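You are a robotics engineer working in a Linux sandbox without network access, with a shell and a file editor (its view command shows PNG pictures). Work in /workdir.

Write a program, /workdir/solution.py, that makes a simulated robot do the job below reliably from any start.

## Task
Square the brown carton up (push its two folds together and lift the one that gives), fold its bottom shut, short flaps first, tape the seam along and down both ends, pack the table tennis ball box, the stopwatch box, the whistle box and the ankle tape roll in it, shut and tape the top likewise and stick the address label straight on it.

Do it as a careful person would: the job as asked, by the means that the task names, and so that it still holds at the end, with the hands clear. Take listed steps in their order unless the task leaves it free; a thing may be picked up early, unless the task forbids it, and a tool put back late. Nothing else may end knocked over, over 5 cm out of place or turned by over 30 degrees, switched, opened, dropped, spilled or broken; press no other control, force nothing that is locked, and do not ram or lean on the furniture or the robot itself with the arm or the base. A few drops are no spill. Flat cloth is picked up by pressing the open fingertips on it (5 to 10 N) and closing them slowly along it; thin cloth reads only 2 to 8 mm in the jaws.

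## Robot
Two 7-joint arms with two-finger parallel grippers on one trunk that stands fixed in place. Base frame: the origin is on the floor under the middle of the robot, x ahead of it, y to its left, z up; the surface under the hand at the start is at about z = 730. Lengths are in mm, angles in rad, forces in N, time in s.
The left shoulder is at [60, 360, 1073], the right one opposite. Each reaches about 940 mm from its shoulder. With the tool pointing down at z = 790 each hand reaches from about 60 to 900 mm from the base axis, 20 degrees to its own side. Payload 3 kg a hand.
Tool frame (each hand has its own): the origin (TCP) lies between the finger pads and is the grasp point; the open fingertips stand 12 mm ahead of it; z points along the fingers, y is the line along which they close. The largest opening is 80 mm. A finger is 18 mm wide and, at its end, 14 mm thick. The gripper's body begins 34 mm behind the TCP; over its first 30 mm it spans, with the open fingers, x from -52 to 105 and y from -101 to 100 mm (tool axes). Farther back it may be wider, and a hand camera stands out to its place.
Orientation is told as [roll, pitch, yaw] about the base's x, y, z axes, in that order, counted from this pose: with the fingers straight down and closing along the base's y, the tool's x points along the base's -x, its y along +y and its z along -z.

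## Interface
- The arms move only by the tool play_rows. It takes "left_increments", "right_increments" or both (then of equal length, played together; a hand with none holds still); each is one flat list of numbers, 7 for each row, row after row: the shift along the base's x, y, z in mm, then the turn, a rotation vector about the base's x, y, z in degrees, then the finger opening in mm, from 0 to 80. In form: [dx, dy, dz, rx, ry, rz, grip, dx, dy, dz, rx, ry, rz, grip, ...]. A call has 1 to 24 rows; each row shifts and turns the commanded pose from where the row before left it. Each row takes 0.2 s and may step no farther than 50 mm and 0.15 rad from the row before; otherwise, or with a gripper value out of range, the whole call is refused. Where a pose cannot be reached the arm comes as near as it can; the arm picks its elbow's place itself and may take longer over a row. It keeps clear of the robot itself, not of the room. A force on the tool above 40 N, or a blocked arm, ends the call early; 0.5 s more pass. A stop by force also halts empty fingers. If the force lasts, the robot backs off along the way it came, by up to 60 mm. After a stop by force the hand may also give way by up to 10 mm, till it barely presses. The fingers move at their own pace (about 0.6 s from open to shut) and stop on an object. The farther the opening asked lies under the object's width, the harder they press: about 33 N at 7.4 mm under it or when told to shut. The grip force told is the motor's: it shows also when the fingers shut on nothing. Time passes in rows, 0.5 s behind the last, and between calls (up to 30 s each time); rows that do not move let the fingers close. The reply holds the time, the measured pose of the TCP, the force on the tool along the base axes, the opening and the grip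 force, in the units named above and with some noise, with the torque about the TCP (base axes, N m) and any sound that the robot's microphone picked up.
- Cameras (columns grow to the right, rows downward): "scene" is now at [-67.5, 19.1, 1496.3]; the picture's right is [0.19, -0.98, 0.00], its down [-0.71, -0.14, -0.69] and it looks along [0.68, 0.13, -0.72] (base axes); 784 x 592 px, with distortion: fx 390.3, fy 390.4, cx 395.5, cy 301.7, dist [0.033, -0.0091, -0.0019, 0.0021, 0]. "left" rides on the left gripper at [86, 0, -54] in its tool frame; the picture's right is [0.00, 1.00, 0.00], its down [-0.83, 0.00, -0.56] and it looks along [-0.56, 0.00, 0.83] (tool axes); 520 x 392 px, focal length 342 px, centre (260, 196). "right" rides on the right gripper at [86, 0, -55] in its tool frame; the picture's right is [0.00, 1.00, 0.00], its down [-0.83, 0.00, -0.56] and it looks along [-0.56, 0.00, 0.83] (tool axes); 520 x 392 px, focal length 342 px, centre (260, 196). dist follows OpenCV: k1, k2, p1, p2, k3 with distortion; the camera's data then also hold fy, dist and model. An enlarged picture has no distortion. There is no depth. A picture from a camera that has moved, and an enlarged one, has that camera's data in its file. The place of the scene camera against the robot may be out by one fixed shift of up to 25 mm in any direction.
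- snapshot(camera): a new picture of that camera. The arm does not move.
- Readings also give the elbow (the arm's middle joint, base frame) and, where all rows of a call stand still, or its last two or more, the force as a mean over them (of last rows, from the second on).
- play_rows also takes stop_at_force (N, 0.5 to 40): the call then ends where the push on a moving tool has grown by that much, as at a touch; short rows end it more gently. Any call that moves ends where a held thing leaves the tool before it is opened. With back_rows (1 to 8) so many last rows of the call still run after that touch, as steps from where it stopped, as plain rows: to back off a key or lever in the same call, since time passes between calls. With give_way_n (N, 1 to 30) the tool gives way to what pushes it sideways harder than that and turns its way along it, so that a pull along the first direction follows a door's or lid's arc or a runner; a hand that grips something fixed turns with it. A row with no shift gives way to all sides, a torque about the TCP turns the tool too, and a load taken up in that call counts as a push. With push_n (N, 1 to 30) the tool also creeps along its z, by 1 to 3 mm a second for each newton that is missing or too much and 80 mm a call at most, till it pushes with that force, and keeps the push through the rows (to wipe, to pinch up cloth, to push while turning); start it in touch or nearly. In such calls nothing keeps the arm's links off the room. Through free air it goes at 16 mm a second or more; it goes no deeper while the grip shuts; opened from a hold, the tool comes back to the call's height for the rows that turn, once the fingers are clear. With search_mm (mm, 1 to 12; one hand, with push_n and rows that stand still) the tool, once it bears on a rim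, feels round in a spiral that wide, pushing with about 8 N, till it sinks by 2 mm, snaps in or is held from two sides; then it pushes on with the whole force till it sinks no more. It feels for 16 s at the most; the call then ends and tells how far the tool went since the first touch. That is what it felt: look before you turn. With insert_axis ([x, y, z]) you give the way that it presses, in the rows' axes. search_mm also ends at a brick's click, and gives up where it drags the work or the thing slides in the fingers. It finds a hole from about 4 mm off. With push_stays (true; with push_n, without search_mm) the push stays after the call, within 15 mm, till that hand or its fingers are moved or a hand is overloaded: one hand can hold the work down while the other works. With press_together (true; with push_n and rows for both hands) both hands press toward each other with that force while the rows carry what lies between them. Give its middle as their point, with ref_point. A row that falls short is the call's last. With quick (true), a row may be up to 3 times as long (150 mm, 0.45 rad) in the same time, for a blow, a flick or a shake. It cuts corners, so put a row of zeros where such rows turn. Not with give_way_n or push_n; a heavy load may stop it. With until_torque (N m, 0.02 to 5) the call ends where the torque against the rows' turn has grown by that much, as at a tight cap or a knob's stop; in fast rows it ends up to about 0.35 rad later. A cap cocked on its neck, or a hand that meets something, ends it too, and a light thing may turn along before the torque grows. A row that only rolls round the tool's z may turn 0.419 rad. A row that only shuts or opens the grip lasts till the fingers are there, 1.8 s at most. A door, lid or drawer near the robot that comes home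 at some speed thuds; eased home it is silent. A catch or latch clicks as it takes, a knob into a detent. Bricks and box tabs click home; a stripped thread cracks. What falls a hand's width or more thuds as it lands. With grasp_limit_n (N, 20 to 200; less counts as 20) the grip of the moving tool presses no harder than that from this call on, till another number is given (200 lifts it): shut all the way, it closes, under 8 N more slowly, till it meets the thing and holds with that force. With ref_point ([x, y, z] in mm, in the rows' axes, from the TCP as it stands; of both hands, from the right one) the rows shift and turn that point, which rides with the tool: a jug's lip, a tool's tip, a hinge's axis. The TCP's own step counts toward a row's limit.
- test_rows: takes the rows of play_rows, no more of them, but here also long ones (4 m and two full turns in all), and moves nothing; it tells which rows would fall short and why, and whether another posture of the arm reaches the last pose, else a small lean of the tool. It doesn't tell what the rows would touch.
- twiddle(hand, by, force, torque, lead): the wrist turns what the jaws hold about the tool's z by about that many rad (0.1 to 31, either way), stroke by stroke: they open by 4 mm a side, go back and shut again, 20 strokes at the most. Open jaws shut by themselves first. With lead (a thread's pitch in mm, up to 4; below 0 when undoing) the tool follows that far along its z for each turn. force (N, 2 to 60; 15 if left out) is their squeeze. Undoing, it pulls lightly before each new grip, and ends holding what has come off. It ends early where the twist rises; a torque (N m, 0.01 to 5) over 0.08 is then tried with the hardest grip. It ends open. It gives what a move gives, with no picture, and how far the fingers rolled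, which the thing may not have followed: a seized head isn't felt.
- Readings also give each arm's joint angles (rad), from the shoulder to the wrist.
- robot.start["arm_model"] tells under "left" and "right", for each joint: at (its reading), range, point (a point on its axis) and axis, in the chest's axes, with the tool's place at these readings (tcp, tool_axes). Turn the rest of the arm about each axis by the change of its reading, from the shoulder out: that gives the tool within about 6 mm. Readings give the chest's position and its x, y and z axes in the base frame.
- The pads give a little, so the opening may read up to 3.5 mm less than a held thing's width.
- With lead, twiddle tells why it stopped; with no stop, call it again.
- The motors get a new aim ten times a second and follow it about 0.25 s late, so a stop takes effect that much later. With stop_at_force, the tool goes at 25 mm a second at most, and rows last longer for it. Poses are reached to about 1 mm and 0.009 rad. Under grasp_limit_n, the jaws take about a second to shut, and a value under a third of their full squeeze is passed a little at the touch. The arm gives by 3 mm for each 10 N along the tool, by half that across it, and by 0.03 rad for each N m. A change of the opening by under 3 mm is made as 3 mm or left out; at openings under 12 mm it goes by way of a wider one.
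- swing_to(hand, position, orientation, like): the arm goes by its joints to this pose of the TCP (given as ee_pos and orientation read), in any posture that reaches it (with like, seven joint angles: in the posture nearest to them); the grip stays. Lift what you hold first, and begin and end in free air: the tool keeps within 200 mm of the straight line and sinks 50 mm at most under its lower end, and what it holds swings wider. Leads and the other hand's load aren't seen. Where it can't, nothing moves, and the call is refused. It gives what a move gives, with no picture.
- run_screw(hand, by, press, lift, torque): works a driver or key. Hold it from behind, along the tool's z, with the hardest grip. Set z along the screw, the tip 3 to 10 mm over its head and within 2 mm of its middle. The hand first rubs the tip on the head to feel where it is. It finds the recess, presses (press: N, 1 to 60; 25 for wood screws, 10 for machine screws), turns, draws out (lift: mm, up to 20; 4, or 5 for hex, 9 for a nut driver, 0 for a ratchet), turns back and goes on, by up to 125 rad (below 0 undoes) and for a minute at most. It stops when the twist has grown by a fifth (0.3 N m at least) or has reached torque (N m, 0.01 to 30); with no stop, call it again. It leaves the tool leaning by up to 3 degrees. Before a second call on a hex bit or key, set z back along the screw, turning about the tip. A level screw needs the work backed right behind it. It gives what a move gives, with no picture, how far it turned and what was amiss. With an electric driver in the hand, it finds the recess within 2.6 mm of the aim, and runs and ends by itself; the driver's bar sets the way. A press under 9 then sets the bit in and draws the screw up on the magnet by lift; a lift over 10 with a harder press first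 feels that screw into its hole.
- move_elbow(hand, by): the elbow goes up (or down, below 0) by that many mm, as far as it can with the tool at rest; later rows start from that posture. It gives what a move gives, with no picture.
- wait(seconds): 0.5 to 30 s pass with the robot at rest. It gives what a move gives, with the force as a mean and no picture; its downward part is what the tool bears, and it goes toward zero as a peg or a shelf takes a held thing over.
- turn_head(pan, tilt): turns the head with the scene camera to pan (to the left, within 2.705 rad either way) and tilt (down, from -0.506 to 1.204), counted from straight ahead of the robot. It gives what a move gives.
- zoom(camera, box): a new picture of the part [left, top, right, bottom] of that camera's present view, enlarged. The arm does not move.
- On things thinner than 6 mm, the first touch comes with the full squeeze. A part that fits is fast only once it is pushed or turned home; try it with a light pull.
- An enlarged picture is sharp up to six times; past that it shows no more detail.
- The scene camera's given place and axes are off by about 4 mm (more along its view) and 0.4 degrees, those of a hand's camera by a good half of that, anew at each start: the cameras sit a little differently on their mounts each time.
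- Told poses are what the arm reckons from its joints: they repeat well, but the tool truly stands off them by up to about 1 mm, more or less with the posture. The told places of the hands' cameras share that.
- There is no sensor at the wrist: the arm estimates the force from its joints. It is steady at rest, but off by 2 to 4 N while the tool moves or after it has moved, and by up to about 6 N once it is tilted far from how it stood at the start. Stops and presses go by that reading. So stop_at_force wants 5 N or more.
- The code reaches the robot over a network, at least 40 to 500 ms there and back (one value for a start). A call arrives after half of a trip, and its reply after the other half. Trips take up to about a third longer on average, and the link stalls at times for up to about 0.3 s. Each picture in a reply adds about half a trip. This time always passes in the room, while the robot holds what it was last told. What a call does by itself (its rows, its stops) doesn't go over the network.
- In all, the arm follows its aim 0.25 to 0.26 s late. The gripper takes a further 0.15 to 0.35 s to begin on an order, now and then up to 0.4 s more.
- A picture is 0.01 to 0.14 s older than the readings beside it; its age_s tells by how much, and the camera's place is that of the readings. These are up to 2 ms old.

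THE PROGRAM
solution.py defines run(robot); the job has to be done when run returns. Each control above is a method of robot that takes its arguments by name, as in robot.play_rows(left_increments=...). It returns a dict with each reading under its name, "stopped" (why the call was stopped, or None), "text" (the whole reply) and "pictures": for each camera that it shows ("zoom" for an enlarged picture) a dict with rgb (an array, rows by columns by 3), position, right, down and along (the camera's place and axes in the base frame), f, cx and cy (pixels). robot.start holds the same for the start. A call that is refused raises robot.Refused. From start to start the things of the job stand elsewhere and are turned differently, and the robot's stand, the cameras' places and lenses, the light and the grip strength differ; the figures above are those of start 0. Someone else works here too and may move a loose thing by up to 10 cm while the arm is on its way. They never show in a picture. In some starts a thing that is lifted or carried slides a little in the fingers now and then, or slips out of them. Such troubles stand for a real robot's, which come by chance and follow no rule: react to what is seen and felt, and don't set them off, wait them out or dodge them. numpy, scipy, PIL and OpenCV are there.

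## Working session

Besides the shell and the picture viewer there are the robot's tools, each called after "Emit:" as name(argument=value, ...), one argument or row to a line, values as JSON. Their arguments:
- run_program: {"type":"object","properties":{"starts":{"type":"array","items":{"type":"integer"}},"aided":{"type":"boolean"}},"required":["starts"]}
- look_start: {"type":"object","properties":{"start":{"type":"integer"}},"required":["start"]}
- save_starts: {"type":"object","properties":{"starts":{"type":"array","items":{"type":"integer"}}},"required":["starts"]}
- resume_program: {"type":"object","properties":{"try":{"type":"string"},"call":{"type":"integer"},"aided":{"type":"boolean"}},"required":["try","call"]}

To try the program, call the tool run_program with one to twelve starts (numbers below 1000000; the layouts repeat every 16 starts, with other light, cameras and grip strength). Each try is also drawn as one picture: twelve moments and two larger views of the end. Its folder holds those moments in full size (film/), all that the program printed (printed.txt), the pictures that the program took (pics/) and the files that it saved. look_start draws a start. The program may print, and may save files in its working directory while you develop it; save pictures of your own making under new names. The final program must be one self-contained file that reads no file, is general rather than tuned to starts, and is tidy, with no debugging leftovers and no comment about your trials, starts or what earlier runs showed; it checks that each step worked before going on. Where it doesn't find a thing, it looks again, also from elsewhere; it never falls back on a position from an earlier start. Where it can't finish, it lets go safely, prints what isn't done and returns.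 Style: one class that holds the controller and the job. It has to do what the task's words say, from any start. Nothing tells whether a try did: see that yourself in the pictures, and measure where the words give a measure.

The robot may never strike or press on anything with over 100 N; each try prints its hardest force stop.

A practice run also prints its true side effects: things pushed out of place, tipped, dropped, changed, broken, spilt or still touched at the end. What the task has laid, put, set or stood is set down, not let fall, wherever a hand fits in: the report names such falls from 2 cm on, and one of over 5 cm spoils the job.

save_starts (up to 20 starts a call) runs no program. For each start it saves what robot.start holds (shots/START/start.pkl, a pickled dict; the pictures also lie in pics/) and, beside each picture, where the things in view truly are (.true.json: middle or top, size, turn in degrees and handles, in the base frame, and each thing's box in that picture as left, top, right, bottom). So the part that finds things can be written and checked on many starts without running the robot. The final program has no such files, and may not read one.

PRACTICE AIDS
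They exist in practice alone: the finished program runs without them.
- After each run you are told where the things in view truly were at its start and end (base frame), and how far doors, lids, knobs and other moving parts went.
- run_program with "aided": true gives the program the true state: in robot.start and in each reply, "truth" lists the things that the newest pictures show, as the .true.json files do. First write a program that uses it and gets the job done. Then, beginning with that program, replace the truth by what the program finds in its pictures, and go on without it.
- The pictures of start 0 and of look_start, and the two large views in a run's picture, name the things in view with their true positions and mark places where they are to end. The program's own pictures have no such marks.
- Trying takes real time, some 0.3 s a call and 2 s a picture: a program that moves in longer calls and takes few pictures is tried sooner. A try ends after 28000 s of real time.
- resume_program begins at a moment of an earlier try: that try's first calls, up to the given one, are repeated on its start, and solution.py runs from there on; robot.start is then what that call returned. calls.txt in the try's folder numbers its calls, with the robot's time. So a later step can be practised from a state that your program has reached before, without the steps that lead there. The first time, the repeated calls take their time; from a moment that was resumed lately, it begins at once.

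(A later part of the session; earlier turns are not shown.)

```bash
cd /workdir && sed -n 1,460p job.py
```

```text
"""Set up a flat carton, tape its bottom, pack it, tape its top and label it.

Poses are 4 x 4 matrices in the base frame; lengths are in mm and angles in degrees. The frame of the
standing carton lies midway between the creases of its upper short flaps, with x along the seam, away
from the robot. All things are found in the scene camera's pictures by fitting their edges.
"""
import itertools
from collections import namedtuple
from contextlib import suppress
from functools import partial

import cv2
import numpy as np
from scipy.ndimage import map_coordinates
from scipy.optimize import least_squares
from scipy.spatial.transform import Rotation

View = namedtuple("View", "rgb origin axes focal centre")
Fit = namedtuple("Fit", "score pose shear")
Good = namedtuple("Good", "name colour size lean height shove")

TABLE = 730.0
BOARD = 740.0
GUN_HEIGHT = 769.0
LABEL_HEIGHT = 805.0
LABEL_SIZE = (114, 76, 0.3)
LABEL_SPOT = (0, 38, 6)
FLAT_SIZE = (384, 264, 40)
CREASE_UPTURNED = 908.0
CREASE_UPRIGHT = 829.0
SAFE_HEIGHT = 1050.0
LEFT_SHOULDER = (60, 360)
WRIST_RADIUS = 335.0  # Nearer to the shoulder than this, the wrist has the elbow folded almost to its stop.
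ELBOW_LIMIT = 365.0  # Farther out, the left elbow is raised to keep it off the wall.

# The hand only fits into the middle of the carton, so it leans to set a good down off the middle, with
# the TCP at the given height, and shoves it on with the back of a finger (first lean, last lean, height).
GOODS = (Good("table tennis ball box", "blue", (125, 42, 42), 20, 779, (-8, 0, 778)),
         Good("stopwatch box", "green", (85, 52, 30), -9, 778, (24, 6, 772)),
         Good("whistle box", "yellow", (60, 40, 28), 4, 773, None),
         Good("ankle tape roll", "white", (54, 54, 38), 0, 798, None))

HANDS = ("left", "right")
SIDES = (1, -1)
DOWN = np.diag([-1.0, 1.0, -1.0, 1.0])
HOME = {hand: np.array([[-1, 0, 0, 450], [0, 1, 0, 330 * side], [0, 0, -1, 1080], [0, 0, 0, 1.0]])
        for hand, side in zip(HANDS, SIDES)}
HOME_JOINTS = [-0.1, -0.45, 0.15, 2.5, 0.05, 1.1, 0.0]
BLACK_BOX = ((-41, 0, -64), (22, 32, 36))
HAND_PARTS = (BLACK_BOX, ((0, 0, -72), (44, 204, 76)), ((65, 0, -69), (92, 32, 32)), ((0, 0, -190), (90, 90, 160)))
CORNERS = np.array(list(itertools.product((-0.5, 0.5), repeat=3)))


class Trouble(Exception):
    """A step did not go as it should."""


class Unseen(Trouble):
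    """A thing is not in the pictures."""


# Geometry

def sin(degrees):
    return np.sin(np.radians(degrees))


def cos(degrees):
    return np.cos(np.radians(degrees))


def shift(x=0.0, y=0.0, z=0.0):
    pose = np.eye(4)
    pose[:3, 3] = x, y, z
    return pose


def turn(axis, degrees):
    pose = np.eye(4)
    i, j = {"x": (1, 2), "y": (2, 0), "z": (0, 1)}[axis]
    pose[i, i] = pose[j, j] = cos(degrees)
    pose[j, i], pose[i, j] = sin(degrees), -sin(degrees)
    return pose


def placed(x, y, z, yaw):
    return shift(x, y, z) @ turn("z", yaw)


def upright(azimuth):
    """Tool orientation with the fingers down and the camera toward the azimuth."""
    return turn("z", azimuth - 180) @ DOWN


def yaw_of(pose):
    return np.degrees(np.arctan2(pose[1, 0], pose[0, 0]))


def between(first, last, part):
    """The level pose that lies this part of the way from first to last."""
    swing = yaw_of(np.linalg.inv(first) @ last)
    return placed(*(first + (last - first) * part)[:3, 3], yaw_of(first) + swing * part)


def apart(first, second):
    return np.linalg.norm((first - second)[:3, 3])


def apply(pose, points):
    return np.asarray(points, float) @ pose[:3, :3].T + pose[:3, 3]


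def local(pose, points):
    return (np.asarray(points, float) - pose[:3, 3]) @ pose[:3, :3]


def grid(*axes):
    return np.stack(np.meshgrid(*axes, indexing="ij"), -1).reshape(-1, len(axes))


def block_points(pose, size):
    return apply(pose, grid(*[np.linspace(-side / 2, side / 2, int(side / 14) + 2) for side in size]))


def block_clearance(points, pose, size):
    """Distance from a block to the nearest of the points; below 0 if one lies inside."""
    beyond = np.abs(local(pose, points)) - np.divide(size, 2)
    return (np.linalg.norm(np.maximum(beyond, 0), axis=1) + np.minimum(beyond.max(1), 0)).min(initial=100)


def hand_clearance(points, pose, grip):
    points = points[np.linalg.norm(points - apply(pose, (0, 0, -100)), axis=1) < 200]
    fingers = [((0, side * (grip + thick) / 2, z), (19, thick, 12))
               for side in SIDES for thick, z in ((15, 6), (19, -6), (23, -18), (26, -30))]
    return min(block_clearance(points, pose @ shift(*middle), size) for middle, size in (*HAND_PARTS, *fingers))


# Shapes of the things, as blocks (pose, size) and as short lines along their edges

def side_blocks(pose, long, upper=0, lower=0):
    """One wall with its lower and upper flap; x runs along the wall, y into the carton and z up."""
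    length, half = (220, 51) if long else (160, 47)
    return [(pose, (length, 3.5, 2 * half))] + [
        (pose @ shift(z=end * half) @ turn("x", -end * angle) @ shift(z=end * 40.75), (length - 5, 3.5, 81.5))
        for end, angle in ((-1, lower), (1, upper))]


def flat_blocks():
    """The flat carton on the table, with x from the fold of the upper short wall to the other fold."""
    layer = (side_blocks(shift(-190, 0, -1) @ turn("y", -2) @ shift(80) @ turn("x", 90), False)
             + side_blocks(shift(80, 0, 4.5) @ turn("x", 90), True))
    return [(shift(z=6.3) @ turn("y", half) @ pose, size) for half in (0, 180) for pose, size in layer]


def carton_blocks(flaps, lower):
    """The standing carton, with its near, far, left and right upper flaps folded in by these angles."""
    blocks = []
    for yaw, long, angle in zip((-90, 90, 180, 0), (False, False, True, True), flaps):
        blocks += side_blocks(turn("z", yaw) @ shift(0, -81.75 if long else -111.75, -47), long, angle, lower)
    return blocks


def gun_blocks(pose):
    """Handle, roll and roller of the tape gun; x runs from the middle of the handle toward the roller."""
    return [(pose @ shift(5), (128, 22, 28)), (pose @ shift(215, -25, 0), (70, 50, 56))] + [
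        (pose @ shift(131, 25) @ turn("z", yaw), (106, 44, 54)) for yaw in (0, 45, 90, 135)]


def gun_grasp(pose):
    """The hand on the tape gun, leaning back so far that the handle's end bears on it and the gun cannot droop."""
    return pose @ shift(55) @ turn("y", -17) @ DOWN


def hidden(points, blocks, eye):
    result = np.zeros(len(points), bool)
    for pose, size in blocks:
        start = local(pose, points)
        way = local(pose, eye) - start + 1e-9
        half = np.divide(size, 2) - 0.1
        limits = np.array([(-half - start) / way, (half - start) / way])
        result |= np.maximum(limits.min(0).max(1), 0) < limits.max(0).min(1)
    return result


def block_lines(blocks, eye, spacing=6.0, others=()):
    """Short pieces of those edges of the blocks that neither they nor the others hide from the eye."""
    lines = []
    for pose, size in blocks:
        for first, last in itertools.combinations(CORNERS * size, 2):
            length = np.linalg.norm(last - first)
            if np.count_nonzero(last - first) == 1 and length > spacing:
                along = (last - first) / length
                points = first + np.outer(np.arange(spacing / 2, length, spacing), along)
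                lines.append(apply(pose, np.stack([points, points + along], 1)))
    lines = np.concatenate(lines)
    return lines[~hidden(lines[:, 0], [*blocks, *others], eye)]


def circle_lines(x, y, z, radius):
    angles = np.arange(0, 360, 240 / radius)[:, None] + (0, 1)
    return np.stack([x + radius * cos(angles), y + radius * sin(angles), np.full_like(angles, z)], -1)


def gun_lines(eye):
    return np.concatenate([circle_lines(131, 25.3, 25.7, 54), circle_lines(131, 25.3, 25.7, 36.6),
                           circle_lines(237, -36, 27, 12), block_lines([(shift(5), (126, 19, 27))], eye)])


def box_lines(size, eye):
    return block_lines([(np.eye(4), size)], eye, 4)


def roll_lines(eye):
    foot = circle_lines(0, 0, -19, 27)
    return np.concatenate([circle_lines(0, 0, 19, 27), circle_lines(0, 0, 19, 14.5),
                           foot[foot[:, 0, :2] @ eye[:2] > 27 ** 2]])


def good_lines(good, eye):
    return roll_lines(eye) if good.colour == "white" else box_lines(good.size, eye)


def toppled(good):
    """The box as it would lie on a long side."""
    length, width, height = good.size
    return good._replace(size=(length, height, width), height=good.height + width - height)


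# Pictures

def make_view(picture, fix=(0, 0, 0, 0, 0, 0)):
    """A picture with its camera, moved by the shift and the rotation vector in fix."""
    axes = Rotation.from_rotvec(fix[3:], degrees=True).apply([picture[key] for key in ("right", "down", "along")])
    return View(np.ascontiguousarray(picture["rgb"]), np.add(picture["position"], fix[:3]), axes, picture["f"],
                np.array([picture["cx"], picture["cy"]]) - 0.5)


def project(view, points):
    seen = (points - view.origin) @ view.axes.T
    return seen[..., :2] / np.maximum(seen[..., 2:], 5) * view.focal + view.centre


def unproject(view, pixels, height):
    rays = (pixels - view.centre) / view.focal @ view.axes[:2] + view.axes[2]
    return view.origin + rays * (height - view.origin[2]) / rays[..., 2:]


def top_view(view, image, pose, xs, ys):
    """The image resampled on the xy plane of the pose, with rows along xs and columns along ys."""
    pixels = project(view, apply(pose, grid(xs, ys, [0]))).reshape(len(xs), len(ys), 2)
    return cv2.remap(image, pixels.astype(np.float32), None, cv2.INTER_LINEAR)


def colour_mask(view, colour):
    red, green, blue = np.moveaxis(cv2.GaussianBlur(view.rgb.astype(np.float32), (0, 0), 1.0), 2, 0) + 6
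    return {"blue": (red < 0.6 * blue) & (green < 0.8 * blue),
            "green": (red < 0.68 * green) & (blue < 0.82 * green),
            "yellow": (green - blue > 0.47 * red) & (green < 1.05 * red) & (green > 0.68 * red),
            "white": (np.minimum(red, blue) > 0.8 * np.maximum(red, green)) & (red > 80),
            "red": (green < 0.45 * red) & (green - blue < 0.14 * red),
            "brown": (blue < 0.72 * red) & (green > 0.55 * red) & (green < 0.95 * red)}[colour].astype(np.uint8)


def without_glare(view):
    return view._replace(rgb=view.rgb - (np.maximum(view.rgb.min(2, keepdims=True), 30) - 30))


def blobs(mask, smallest):
    """Outlines of the patches that are at least so many pixels wide, largest first."""
    outlines = cv2.findContours(mask, cv2.RETR_EXTERNAL, cv2.CHAIN_APPROX_NONE)[0]
    disc = cv2.getStructuringElement(cv2.MORPH_ELLIPSE, (int(smallest) | 1,) * 2)
    solid = cv2.morphologyEx(cv2.drawContours(mask.copy(), outlines, -1, 1, -1), cv2.MORPH_OPEN, disc)
    outlines = cv2.findContours(solid, cv2.RETR_EXTERNAL, cv2.CHAIN_APPROX_NONE)[0]
    return [outline[:, 0] for outline in sorted(outlines, key=cv2.contourArea, reverse=True)]


def edge_maps(view):
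    """For each of three blurs, the strength (0 to 1) of the picture's edges in eight directions."""
    image = cv2.GaussianBlur(view.rgb.astype(np.float32), (0, 0), 0.9)
    across, down = cv2.Sobel(image, -1, 1, 0) / 8, cv2.Sobel(image, -1, 0, 1) / 8
    slopes = np.array([np.linalg.norm(across * float(sin(angle)) - down * float(cos(angle)), axis=2)
                       for angle in np.arange(0, 180, 22.5)]) / (cv2.blur(image.mean(2), (41, 41)) + 25)
    slopes = np.maximum(slopes - np.roll(slopes, 4, 0), 0)
    slopes /= slopes + 0.04
    return {blur: np.array([cv2.GaussianBlur(layer, (0, 0), blur) for layer in slopes]) for blur in (4, 2, 0.7)}


def support(view, layers, lines, points):
    """Mean strength, at the points, of edges that run like the lines."""
    along = project(view, lines[:, 1]) - project(view, lines[:, 0])
    layer = np.round(np.arctan2(along[:, 1], along[:, 0]) * 8 / np.pi) % 8
    columns, rows = np.moveaxis(project(view, points), -1, 0)
    return map_coordinates(layers, np.broadcast_arrays(layer, rows, columns), order=1).mean(-1)


def fit_lines(view, maps, lines, place, guess, steps, reach):
    """Score and parameters, within reach of the guess, at which place(parameters, points) puts the lines on edges."""
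    best = np.array(guess, float)
    counts = np.ceil(np.divide(reach, steps))
    for blur, scale in ((4, 1), (2, 0.5), (0.7, 0.25), (0.7, 0.1), (0.7, 0.04)):
        now = np.stack([place(best[None], lines[:, end])[0] for end in (0, 1)], 1)
        trials = best + grid(*[np.arange(-count, count + 1) for count in counts]) * steps * scale
        scores = np.concatenate([support(view, maps[blur], now, place(part, lines[:, 0]))
                                 for part in np.array_split(trials, len(trials) // 300 + 1)])
        best, counts = trials[scores.argmax()], 2 * (counts > 0)
    return scores.max(), best


def fit_pose(view, maps, shape, pose, reach, swing, shear=0):
    """Slide, turn and shear a thing on its level, from the pose on; shape(eye) gives its lines."""
    def place(trials, points):
        dx, dy, yaw, skew = trials.T[..., None]
        x, y = points[:, 0] + points[:, 1] * sin(skew), points[:, 1] * cos(skew)
        return np.stack(np.broadcast_arrays(dx + x * cos(yaw) - y * sin(yaw), dy + x * sin(yaw) + y * cos(yaw),
                                            points[:, 2] + pose[2, 3]), -1)

    lines = shape(local(pose, view.origin))
    step = 7 * np.linalg.norm(pose[:3, 3] - view.origin) / view.focal
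    angle = np.degrees(step / np.linalg.norm(lines[:, 0, :2], axis=1).mean())
    score, (x, y, yaw, skew) = fit_lines(view, maps, lines, place, (*pose[:2, 3], yaw_of(pose), 0),
                                         (step, step, angle, 2 * angle), (reach, reach, swing, shear))
    return Fit(score, placed(x, y, pose[2, 3], yaw), skew)


def best_fit(fits):
    return max(fits, key=lambda fit: fit.score, default=Fit(0, None, 0))


def fit_black_box(view, tool):
    """Score, true place and pixel of the black box on a hand."""
    pose = tool @ shift(*BLACK_BOX[0])
    lines = block_lines([(pose, BLACK_BOX[1])], view.origin, 2)
    score, offset = fit_lines(view, edge_maps(view), lines,
                              lambda trials, points: points + (trials @ view.axes[:2])[:, None],
                              (0, 0), (1.5, 1.5), (48, 48))
    return score, pose[:3, 3], project(view, pose[:3, 3] + offset @ view.axes[:2])


def flap_angle(view, maps, carton, flaps, lower, index):
    """The angle by which one upper flap is seen to be folded in; of two that look alike, the one expected."""
    def score(angle):
        blocks = [(carton @ pose, size)
                  for pose, size in carton_blocks([*flaps[:index], angle, *flaps[index + 1:]], lower)]
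        lines = block_lines([blocks[3 * index + 2]], view.origin, others=blocks)
        weight = np.sqrt(len(lines)) * (1.4 if abs(angle - flaps[index]) < 7 else 1)
        return (support(view, maps[2], lines, lines[:, 0]) - 0.12) * weight if len(lines) else 0

    return max(range(-8, 92, 2), key=score)


def guess_flat(view):
    """Poses at which the flat carton may lie, told by the two dark slots between its flaps."""
    grey = view.rgb.mean(2).astype(np.float32)
    dark = np.minimum(1 - grey / (cv2.morphologyEx(grey, cv2.MORPH_CLOSE, np.ones((9, 9))) + 1), 0.4)
    layers = np.dstack([dark, colour_mask(view, "brown")])
    span = np.arange(-440, 441, 2.5)
    guesses = []
    for yaw in np.arange(-135, 45, 1.5):
        pose = placed(570, -20, TABLE + 10, yaw)
        dark, brown = cv2.split(top_view(view, layers, pose, span, span))
        line = cv2.blur(dark, (13, 2))
        slots = np.min([np.roll(line, offset, 1) for offset in (-43, -29, 29, 43)], 0)
        score = (slots - cv2.blur(dark, (33, 3))) * (cv2.blur(brown, (95, 120)) > 0.85)
        row, column = np.unravel_index(score.argmax(), score.shape)
        guesses.append((score[row, column], pose @ shift(span[row] - 1, span[column], -10)))
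    guesses.sort(key=lambda guess: -guess[0])
    return [slot @ turn("z", way) @ shift(30) for _, slot in guesses[:10] for way in (0, 180)]


def guess_gun(view):
    """Poses at which the tape gun may lie, told by its red hub and its red handle."""
    outlines = [unproject(view, outline, GUN_HEIGHT + 20)[:, :2].astype(np.float32)
                for outline in blobs(colour_mask(view, "red"), view.focal / 90)[:5]]
    parts = [(np.array(middle), max(size)) for middle, size, _ in map(cv2.minAreaRect, outlines)]
    return [placed(*hub, GUN_HEIGHT, np.degrees(np.arctan2(*(hub - handle)[::-1])) - 6.5) @ shift(-135, -23)
            for (hub, width), (handle, length) in itertools.permutations(parts, 2)
            if 55 < width < 100 < length < 200 and 100 < np.linalg.norm(hub - handle) < 170]


def guess_label(view):
    """Pose at which the label may lie: a white patch with the dark feeder showing below it."""
    xs, ys = np.arange(380, 1000, 4.0), np.arange(-460, 461, 4.0)
    picture = top_view(view, view.rgb, shift(z=LABEL_HEIGHT), xs, ys).astype(np.float32)
    contrast = cv2.blur(picture[..., 2], (17, 27))[20:] - 1.5 * cv2.blur(picture[..., 0], (15, 7))[:-20]
    row, column = np.unravel_index(contrast.argmax(), contrast.shape)
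    return [placed(xs[row + 20], ys[column], LABEL_HEIGHT, yaw) for yaw in (-30, 0, 30)]


def guess_box(view, colour, height):
    """Poses at which a box of this colour may stand, with its middle at the height."""
    mask = cv2.morphologyEx(colour_mask(view, colour), cv2.MORPH_CLOSE, np.ones((5, 5)))
    return [placed(*unproject(view, outline.mean(0), height), yaw)
            for outline in blobs(mask, view.focal / 80)[:3] for yaw in range(0, 180, 30)]


def guess_roll(view, height, xs, ys):
    """Pose at which the roll may stand, with its middle at the height: a white ring round a dark core."""
    white = np.log(top_view(view, view.rgb.min(2), shift(z=height + 19), xs, ys) + np.float32(20))
    ring = np.min([np.roll(white, (round(10 * cos(angle)), round(10 * sin(angle))), (0, 1))
                   for angle in range(0, 360, 30)], 0)
    contrast = 1.5 * ring - cv2.dilate(white, np.ones((7, 7)))
    row, column = np.unravel_index(contrast.argmax(), contrast.shape)
    return [shift(xs[row], ys[column], height)]


def seen_off(view, good, pose):
    """How far from the pose a close picture shows a good."""
    span = np.arange(-110, 111, 2.0)
    if good.colour == "white":
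        return apart(guess_roll(view, pose[2, 3], pose[0, 3] + span, pose[1, 3] + span)[0], pose)
    seen = cv2.morphologyEx(colour_mask(without_glare(view), good.colour), cv2.MORPH_OPEN, np.ones((7, 7)))
    outline = cv2.convexHull(project(view, apply(pose, CORNERS * good.size)).astype(np.int32))
    top = pose @ shift(z=good.size[2] / 2)
    patches = [np.argwhere(top_view(view, mask, top, span, span[30:-30]))
               for mask in (seen, cv2.fillConvexPoly(0 * seen, outline, 1))]
    if len(patches[0]) < len(patches[1]) / 10:
        return np.inf
    return np.linalg.norm(np.subtract(*(np.percentile(patch, (1, 99), axis=0).sum(0) for patch in patches)))


def table_front(view):
    """The x of the table's near edge, where the bright wood begins."""
    xs = np.arange(100, 700, 2.0)
    wood = top_view(view, view.rgb[..., 0] * colour_mask(view, "brown"), shift(z=TABLE), xs, np.arange(-450, 451, 4.0))
    light = np.percentile(wood, 80, axis=1)
    return xs[np.argmax(light > 0.77 * np.percentile(light, 92))]


def table_clutter(view, front):
    """Points on the outlines of all that lies on the table and is not brown."""
    xs, ys = np.arange(front + 10, 1100, 3.0), np.arange(-560, 600, 3.0)
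    covered = top_view(view, 1 - colour_mask(view, "brown"), shift(z=BOARD), xs, ys)
    covered = cv2.dilate(cv2.morphologyEx(covered, cv2.MORPH_OPEN, np.ones((7, 5))), np.ones((2, 2)))
    rows, columns = np.nonzero(covered - cv2.erode(covered, np.ones((3, 3))))
    return np.column_stack([xs[rows], ys[columns], np.full(len(rows), BOARD)])[::2]


def bare_wood(view, pose):
    """Whether the picture shows the table, rather than a board or a good, at the place of the pose."""
    span = np.arange(-20, 21, 4.0)
    wood = colour_mask(view, "brown") * (1 - colour_mask(view, "yellow"))
    return top_view(view, wood, shift(*pose[:2, 3], BOARD), span, span).mean() > 0.6


def taped_part(view, pose, xs):
    """How much of the x axis of the pose is covered by tape, which is brighter or more orange than the card."""
    picture = np.log(cv2.blur(top_view(view, view.rgb, pose, xs, np.arange(-60, 61, 2.0)) + np.float32(5), (3, 3)))
    left, middle, right = (np.median(picture[:, start:start + 13], 1) for start in (0, 24, 48))
    red, _, blue = (middle - (left + right) / 2).T
    return np.mean(np.maximum(red, red - blue) > 0.12)


class Packer:
    """The controller of the two arms and the job that they do."""

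    def __init__(self, robot):
        self.robot = robot
        self.state = robot.start
        self.aim = {hand: self.tool(hand) for hand in HANDS}
        self.grip = dict.fromkeys(HANDS, 80.0)
```

```bash
cd /workdir && sed -n 460,900p job.py
```

```text
        self.grip = dict.fromkeys(HANDS, 80.0)
        self.taken_from = {}
        self.lifted = set()
        self.first_place = {}
        self.fix = np.zeros(6)
        self.scene = None
        self.overview = None
        self.front = None
        self.clutter = None
        self.obstacles = {}
        self.site = None
        self.room_made = False
        self.carton = None
        self.shear = 0.0
        self.flaps = [0, 0, 0, 0]

    # Moving

    def tool(self, hand):
        pose = shift(*self.state[hand + "_ee_pos"])
        pose[:3, :3] = Rotation.from_euler("xyz", self.state[hand + "_orientation"]).as_matrix()
        return pose @ DOWN

    def width(self, hand):
        return self.state[hand + "_gripper_width"]

    def heard(self, sound):
        return any(line.startswith("heard") and sound in line for line in self.state["text"].splitlines())

    def move(self, left=None, right=None, speed=40, hold=0, **options):
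        """Lead the hands through waypoints, each a pose or (pose, opening), by at most `speed` mm a row.

        Returns whether stop_at_force ended the move; any other stop is trouble.
        """
        paths = {hand: path if isinstance(path, list) else [path]
                 for hand, path in zip(HANDS, (left, right)) if path is not None}
        rows = {hand: [] for hand in paths}
        for waypoints in zip(*paths.values()):
            steps = []
            for hand, waypoint in zip(paths, waypoints):
                pose, self.grip[hand] = waypoint if isinstance(waypoint, tuple) else (waypoint, self.grip[hand])
                spin = Rotation.from_matrix(pose[:3, :3] @ self.aim[hand][:3, :3].T).as_rotvec(degrees=True)
                steps.append(np.r_[(pose - self.aim[hand])[:3, 3], spin])
                self.aim[hand] = pose
            count = int(max(max(np.linalg.norm(step[:3]) / speed, np.linalg.norm(step[3:]) / 8) for step in steps)) + 1
            for hand, step in zip(paths, steps):
                rows[hand] += [[*step / count, self.grip[hand]]] * count
        for hand in rows:
            rows[hand] += [[0] * 6 + [self.grip[hand]]] * hold
        while any(rows.values()):
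            count = self.rows_at_once(rows)
            if self.play({hand: rows[hand][:count] for hand in rows}, options):
                return True
            rows = {hand: rows[hand][count:] for hand in rows}
        return False

    def rows_at_once(self, rows):
        """Few where the left hand turns, since its elbow then swings out, fastest with the wrist straight."""
        if "left" not in rows:
            return 24
        turned = np.linalg.norm(np.array(rows["left"])[:24, 3:6], axis=1).cumsum()
        most = 9 if abs(self.state["left_joint angles"][5]) < 0.3 else 200 if "right" in rows else 45
        return max(np.count_nonzero(turned < most), 2)

    def play(self, rows, options):
        if "left" in rows and self.state["left_elbow"][1] > max(ELBOW_LIMIT, self.state["left_ee_pos"][1]):
            self.robot.move_elbow(hand="left", by=100)
        self.state = self.robot.play_rows(
            **{hand + "_increments": np.ravel(rows[hand]).astype(float).tolist() for hand in rows}, **options)
        if self.state["stopped"] or "out of reach" in self.state["text"]:
            self.aim.update({hand: self.tool(hand) for hand in rows})
        return self.check_stop()

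    def check_stop(self):
        """Whether the last call ended at a touch that was asked for; any other early end is trouble."""
        stop, text = self.state["stopped"], self.state["text"]
        if "left the tool" in text:
            self.taken_from.clear()
        if "out of reach" in text or stop and "as much as was asked" not in text:
            raise Trouble(stop or "a pose is out of reach")
        return bool(stop)

    def move_both(self, pairs, **options):
        return self.move(*map(list, zip(*pairs)), **options)

    def carry(self, stages):
        """Move both hands through stages of (pairs, speed); go on after one stop, and back out after a second."""
        way = []
        for pairs, speed in stages:
            for last_try in (False, True):
                try:
                    self.move_both(pairs, speed=speed)
                    way += pairs
                    break
                except Trouble:
                    reached = np.argmin([sum(apart(pose, self.aim[hand]) for (pose, _), hand in zip(pair, HANDS))
                                         for pair in pairs])
                    way, pairs, speed = way + pairs[:reached], pairs[reached:], speed / 2
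                    if last_try:
                        for pair in way[::-1]:
                            self.move_both([pair], speed=15)
                        raise

    def set_grip(self, hand, opening, **options):
        self.move(**{hand: (self.aim[hand], opening)}, hold=2, **options)

    def home(self, *hands):
        """Lift the hands straight up and swing them aside, into a posture with the elbows well placed."""
        for hand in hands or HANDS:
            rise = SAFE_HEIGHT - self.aim[hand][2, 3]
            if rise > 5:
                self.move(**{hand: shift(z=rise) @ self.aim[hand]})
        for hand in hands or HANDS:
            if not np.allclose(HOME[hand], self.aim[hand]):
                self.swing(hand, HOME[hand])

    def swing(self, hand, pose):
        """Take the hand to the pose by its joints, which also passes cleanly through a straight wrist."""
        orientation = Rotation.from_matrix((pose @ DOWN)[:3, :3]).as_euler("xyz").tolist()
        order = partial(self.robot.swing_to, hand=hand, position=pose[:3, 3].tolist(), orientation=orientation,
                        like=HOME_JOINTS)
        try:
            self.state = order()
        except self.robot.Refused:
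            self.move(**{hand: pose})
            self.robot.move_elbow(hand=hand, by=200)
            with suppress(self.robot.Refused):
                self.state = order()
        self.aim[hand] = self.tool(hand) if self.state["stopped"] else pose
        self.check_stop()

    def lay_down(self, hand):
        """Lower what the hand holds onto the place that it was taken from, let go of it and rise."""
        pose = self.taken_from[hand]
        self.move(**{hand: shift(z=30) @ pose}, speed=20)
        self.move(**{hand: pose}, speed=5, stop_at_force=9)
        self.set_grip(hand, min(self.width(hand) + 24, 80))
        del self.taken_from[hand]
        self.move(**{hand: shift(z=70) @ pose})

    def put_good_back(self):
        rise = max(1000 - self.aim["left"][2, 3], 0)
        self.move(left=[shift(z=rise) @ self.aim["left"], shift(z=220) @ self.taken_from["left"]])
        self.lay_down("left")

    def put_gun_back(self):
        """Take the gun, which may hang from the hand, over the carton and aside before laying it down."""
        pose = shift(z=1140 - self.aim["right"][2, 3]) @ self.aim["right"]
        self.move(right=[pose, shift(*(560, -250) - pose[:2, 3]) @ pose, HOME["right"]])
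        self.swing("right", shift(z=70) @ self.taken_from["right"])
        self.lay_down("right")
        self.swing("right", HOME["right"])

    def let_go(self):
        """Free both hands of whatever they touch or hold and take them out of the way."""
        for hand, put_back in (("right", self.put_gun_back), ("left", self.put_good_back)):
            if hand in self.taken_from and (hand == "left" or self.width(hand) > 10):
                put_back()
            else:
                self.taken_from.pop(hand, None)
                self.set_grip(hand, max(self.grip[hand], 20))
            self.home(hand)

    # Looking

    def zoom(self, point, half_width):
        """An enlarged picture from the scene camera of the surroundings of a point."""
        view = make_view(self.scene, self.fix)
        size = np.array(view.rgb.shape[1::-1])
        half = size * min(half_width * view.focal / np.linalg.norm(point - view.origin) / size[0], 0.5)
        middle = np.clip(project(view, np.array(point, float)), half, size - half)
        box = np.r_[middle - half, middle + half].astype(int).tolist()
        return self.robot.zoom(camera="scene", box=box)["pictures"]["zoom"]

    def look(self, point=(560, 40, TABLE), half_width=640):
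        return make_view(self.zoom(point, half_width), self.fix)

    def wrist_view(self, hand):
        return make_view(self.robot.snapshot(camera=hand)["pictures"][hand])

    def calibrate(self):
        """Find where the scene camera truly is by showing it the black box on each hand."""
        sights = []
        for x, y, z, tilt, azimuth in ((470, 170, 1000, 45, 90), (min(self.front + 330, 640), 110, 890, 55, 60)):
            self.move_both([[shift(x, side * y, z) @ turn("x", -side * tilt) @ upright(side * azimuth)
                             for side in SIDES]])
            for hand in HANDS:
                picture = self.zoom(apply(self.tool(hand), BLACK_BOX[0]), 125)
                score, place, pixel = fit_black_box(make_view(picture), self.tool(hand))
                if score > 0.3:
                    sights.append((picture, place, pixel))
        self.home()

        def misses(fix):
            return np.concatenate([project(make_view(picture, fix), place) - pixel for picture, place, pixel in sights])

        if len(sights) < 3:
            raise Trouble("the scene camera does not see the hands")
        fix = least_squares(lambda fix: np.r_[misses(fix) / 1.4, fix[:3] / 12, fix[3:] / 0.3], np.zeros(6)).x
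        if np.abs(misses(fix)).max() > 8:
            raise Trouble("the scene camera's pictures do not fit the hands")
        self.fix = fix

    def find(self, name, guess, shape, least, half_width, reach=15, swing=15):
        """The fit of a thing: spotted in a wide picture, measured in a close one."""
        for wide in (640, 820):
            view = self.look(half_width=wide)
            maps = edge_maps(view)
            fit = best_fit(fit_pose(view, maps, shape, pose, reach, swing) for pose in guess(view))
            if fit.score > 0:
                view = self.look(fit.pose[:3, 3], half_width)
                fit = fit_pose(view, edge_maps(view), shape, fit.pose, 8, min(swing, 4))
            if fit.score > least:
                return fit
        raise Unseen(f"the {name} is not to be seen")

    def find_flat(self):
        return self.find("flat carton", guess_flat, partial(block_lines, flat_blocks()), 0.3, 300, 5, 2).pose

    def find_gun(self):
        pose = self.find("tape gun", guess_gun, gun_lines, 0.45, 300, 15, 6).pose
        self.obstacles["tape gun"] = gun_blocks(pose)
        return pose

    def find_label(self):
        pose = self.find("address label", guess_label, partial(box_lines, LABEL_SIZE), 0.55, 150).pose
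        self.obstacles["feeder"] = [(pose @ shift(12), (140, 76, 1)), (pose @ shift(25, 0, -52), (118, 120, 48))]
        return pose

    def fit_good(self, good, level):
        height = level + good.size[2] / 2
        if good.colour == "white":
            area = np.arange(self.front - 30, self.front + 480, 2.0), np.arange(-500, 660, 2.0)
            guess, swing = lambda view: guess_roll(view, height, *area), 0
        else:
            guess, swing = lambda view: guess_box(view, good.colour, height), 15
        return self.find(good.name, guess, partial(good_lines, good), 0.42, 200, 24, swing)

    def find_good(self, good):
        """The good as it lies, and its pose; one that has slipped out may have toppled or left its board."""
        fits = {}
        for lying in {good, toppled(good)} if good.name in self.lifted and good.colour != "white" else [good]:
            with suppress(Unseen):
                fits[lying] = self.fit_good(lying, BOARD)
        if not fits:
            raise Unseen(f"the {good.name} is not to be seen")
        good = max(fits, key=lambda lying: fits[lying].score)
        pose = (self.fit_good(good, TABLE) if bare_wood(self.overview, fits[good].pose) else fits[good]).pose
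        self.obstacles[good.name] = [(pose, good.size)]
        return good, pose

    def find_carton(self, folded=(), shear=0):
        """Measure the standing carton, and the angles of the flaps with these numbers, starting from its last pose."""
        lower = 0 if self.carton[2, 3] > CREASE_UPRIGHT + 1 else 90

        def shape(eye):
            return block_lines(carton_blocks(self.flaps, lower), eye, 9)

        for half_width, reach, swing in ((270, 16, 6 + shear / 2), (520, 120, 45)):
            view = self.look(apply(self.carton, (0, 0, -25)), half_width)
            maps = edge_maps(view)
            fit = fit_pose(view, maps, shape, self.carton, reach, swing, shear * (reach < 100))
            if reach > 100:
                view = self.look(apply(fit.pose, (0, 0, -25)), 270)
                maps = edge_maps(view)
            for index in folded:
                self.flaps[index] = flap_angle(view, maps, fit.pose, self.flaps, lower, index)
            fit = fit_pose(view, maps, shape, fit.pose, 4, 2 + shear / 4, shear)
            if fit.score > 0.34:
                self.carton, self.shear = fit.pose, fit.shear
                return view
        raise Unseen("the carton is not to be seen standing as it should")

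    def obstacle_points(self, without=None):
        return np.concatenate([self.clutter] + [block_points(*block) for name, blocks in self.obstacles.items()
                                                if name != without for block in blocks])

    def roomiest(self, places, pairs_at, wish, enough=15):
        """The place, near the wish, at which the hands keep clearest of all that stands about."""
        points = self.obstacle_points()

        def worth(place):
            room = min(hand_clearance(points, *waypoint) for pair in pairs_at(place) for waypoint in pair)
            return min(room, enough) - 0.02 * np.linalg.norm(place[:2, 3] - wish)

        return max(places, key=worth)

    # Setting the carton up

    def survey(self):
        self.robot.turn_head(pan=0.0, tilt=0.85)
        self.home()
        self.scene = self.robot.snapshot(camera="scene")["pictures"]["scene"]
        self.front = table_front(self.look())
        self.calibrate()
        self.take_stock()

    def take_stock(self):
        """Note what stands where and choose the site at which the carton is worked on."""
        self.overview = self.look()
        self.front = table_front(self.overview)
        self.clutter = table_clutter(self.overview, self.front)
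        self.first_place = {"tape gun": self.find_gun(), **{good.name: self.find_good(good)[1] for good in GOODS}}
        self.find_label()
        x = np.clip(585, self.front + 104, self.front + 300)
        sites = [placed(x, y, CREASE_UPTURNED, np.interp(x, (555, 612), (27, 15))) for y in range(-100, 61, 8)]
        self.site = self.roomiest(sites, lambda site: [self.wall_hold(site, part / 6, 0) for part in range(7)], (x, -20))

    def line_up(self):
        """Slide the flat carton to where there is room for a hand at each fold; returns its pose."""
        places = [placed(self.front + x, y, TABLE, -90) for x in range(140, 201, 12) for y in range(-150, 111, 4)]
        places = [place for place in places if block_clearance(self.clutter, place, FLAT_SIZE) > 0] or places
        goal = self.roomiest(places, lambda flat: [self.fold_hold(flat, 0, 2, -6, 6, 6),
                                                   self.fold_hold(flat, 0, 30, 7, 6, 20)],
                             (560, self.site[1, 3]), 12)
        points = self.obstacle_points()

        def room(flat):
            return min(hand_clearance(points, *waypoint) for waypoint in self.fold_hold(flat, 0, 2, -6, 6, 6))

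        for _ in range(6):
            flat = self.find_flat()
            swing = yaw_of(np.linalg.inv(flat) @ goal)
            if apart(flat, goal) < 15 and abs(swing) < 3 and room(flat) > min(room(goal) - 2.5, 3):
                return flat
            self.drag(self.drag_path(flat, goal, min(1, 56 / max(abs(swing), 1))))
        raise Trouble("the flat carton does not slide into place")

    def make_room(self, flat):
        """Ease the boards a little apart with the flat carton if they leave no room for a finger at each fold."""
        beside = self.clutter[abs(self.clutter[:, 0] - flat[0, 3] + 20) < 30, 1] - flat[1, 3]
        gaps = [(side * beside)[side * beside > 0].min(initial=400) - 190 for side in SIDES]
        if sum(gaps) > 50 or self.room_made:
            return False
        self.room_made = True
        push = min(34 - sum(gaps) / 2, 26)
        self.drag([flat, *(shift(y=side * (gap + push)) @ flat for side, gap in zip(SIDES, gaps)), flat])
        return True

    def drag_path(self, flat, goal, part):
        """Poses that take the flat carton this part of the way to the goal, round the clutter."""
        swing = yaw_of(np.linalg.inv(flat) @ goal) * part
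        offsets = grid(range(-72, 73, 6), range(-48, 49, 6))
        path = [flat]
        for done in np.linspace(0, part, int(abs(swing) / 7) + 3)[1:]:
            wish = between(flat, goal, done)
            places = [shift(*offset) @ wish for offset in offsets if wish[0, 3] + offset[0] > self.front + 90]
            path.append(goal if done == 1 else max(places, key=lambda place: (
                min(block_clearance(self.clutter, place, FLAT_SIZE), 8) - 0.03 * apart(place, wish)
                - 0.02 * apart(place, path[-1]))))
        return path

    def drag(self, path):
        """Press on the flat carton with both hands and slide it along the path."""
        across = turn("z", -yaw_of(between(path[0], path[-1], 0.5)))

        def press(place, height):
            return [(place @ across @ shift(0, side * 108, height) @ upright(side * 90), 0) for side in SIDES]

        self.move_both([press(path[0], 170), press(path[0], 35)])
        self.move_both([press(path[0], 18)], speed=2)
        self.move_both([press(place, 18) for place in path[1:]], speed=10)
        self.move_both([press(path[-1], 170)])
        self.home()

    @staticmethod
    def fold_pair(pose, reach, squeeze, left_tilt, right_tilt):
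        """The hands with their fingertips in two opposite folds, which lie at +reach and -reach from the pose."""
        reach = np.multiply(reach, 1 - squeeze / np.linalg.norm(reach))
        return [(pose @ shift(*side * reach) @ turn("x", -side * tilt) @ upright(side * 90) @ shift(9, 0, -11), 26)
                for side, tilt in zip(SIDES, (left_tilt, right_tilt))]

    def fold_hold(self, flat, long_angle, short_angle, squeeze, left_tilt, right_tilt, rise=0):
        """The hands on the folds of the lying carton, its two lower walls raised by these angles."""
        left = 220 * np.array([0, cos(long_angle), sin(long_angle)])
        right = 160 * np.array([0, -cos(short_angle), sin(short_angle)])
        middle = flat @ turn("z", 90) @ shift(-20, 0, 3.7 + rise + (left + right)[2] / 2)
        return self.fold_pair(middle, (left - right) / 2, squeeze, left_tilt, right_tilt)

    def diamond_hold(self, flat, stand, roll, lift=12, slack=0):
        """The hands on the folds of the opened carton, rolled by this angle on its way to the stand.

        As they give it slack to spring open, they tip up over the things beside it.
        """
        height = lift + 163.5 * cos(roll) + 151 * sin(roll)
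        middle = between(flat @ turn("z", 90) @ shift(-20), stand, roll / 90) @ shift(z=height) @ turn("y", roll)
        pair = self.fold_pair(middle, (0, 77.8, -2.2), 4 - slack, 64 + roll / 6, 88)
        return [(pose @ shift(0, -side * 25, 12) @ turn("x", -side * min(slack, 25)) @ shift(0, side * 25, -12), grip)
                for side, (pose, grip) in zip(SIDES, pair)]

    def square_up(self):
        """Push the folds together, lift the one that gives, bend the corners past square and stand the tube up."""
        flat = self.line_up()
        if self.make_room(flat):
            self.take_stock()
            flat = self.line_up()
        lying = partial(self.fold_hold, flat)
        stands = [shift(self.site[0, 3] + x, y, TABLE) for x in (-15, 0, 15) for y in range(-100, 81, 6)]
        stand = self.roomiest(stands, lambda place: [self.diamond_hold(flat, place, *hold) for hold in (
            (60, 12, 0), (90, 0, 0), (90, 0, 15), (90, 0, 60))], self.site[:2, 3])
        rolled = partial(self.diamond_hold, flat, stand)
        self.carry([
            ([lying(0, 2, -6, 6, 6, 150), lying(0, 2, -6, 6, 6, 15)], 40),
            ([lying(0, angle, squeeze, 6, 6) for angle, squeeze in ((2, -6), (2, 8), (5, 10), (10, 11))], 5),
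            ([lying(0, 20, 9, 6, 12), lying(0, 30, 7, 6, 20), lying(0, 40, 6, 6, 25), lying(3, 48, 5, 10, 30)], 10),
            *(([lying(*hold)], 10) for hold in ((8, 56, 4, 20, 35), (14, 64, 4, 32, 42), (19, 71, 3, 42, 42))),
            ([lying(24, 76, 3, 50, 50), lying(30, 81, 3, 56, 56)], 12),
            ([lying(38, 85, 3, 60, 60), lying(46.6, 88.4, 3, 64, 64), lying(46.6, 88.4, 4, 64, 88)], 12),
            ([rolled(roll) for roll in range(0, 91, 9)] + [rolled(90, lift=0)], 17)])
        self.move_both([rolled(90, 0, 12), rolled(90, 0, 25), rolled(90, 0, 60), rolled(90, 20, 80)], speed=8)
        self.move_both([rolled(90, 170, 95)])
        self.home()
        self.carton = placed(*stand[:2, 3], CREASE_UPTURNED, 51)
        self.find_carton(shear=16)

    def bring_to_site(self):
        """Carry the open carton by its two long flaps to the site, with the seam pointing away from the robot."""
        upturned = self.carton[2, 3] > CREASE_UPRIGHT + 1
        for _ in range(3):
            self.find_carton(shear=16 * upturned)
            start, skew = self.carton, self.shear
            goal = placed(*self.site[:2, 3], start[2, 3], yaw_of(self.site))
            if apart(start, goal) < 12 and abs(yaw_of(start) - yaw_of(goal)) < 3 + abs(skew) / 2:
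                return

            def pinch(part, rise, opening):
                lean = skew * (1 - part / 2)
                return [(between(start, goal, part) @ shift(side * (70 + 81.8 * sin(lean)), side * 81.8 * cos(lean), 72 + rise)
                         @ upright(90 - 90 * side), opening) for side in SIDES]

            self.move_both([pinch(0, 80, 36), pinch(0, 30, 36)])
            self.move_both([pinch(0, 0, 36)], speed=15)
            self.move_both([pinch(0, 0, 0)], hold=3, grasp_limit_n=20)
            if min(map(self.width, HANDS)) < 1:
                raise Trouble("the fingers missed a long flap")
            self.move_both([pinch(part, 5, 0) for part in np.linspace(0, 1, 12)] + [pinch(1, 0, 0)], speed=21)
            self.carton = goal
            self.move_both([pinch(1, 0, 24)], hold=2)
            self.move_both([pinch(1, 70, 24)])
            self.home()
        raise Trouble("the carton does not stay where it is put")
```

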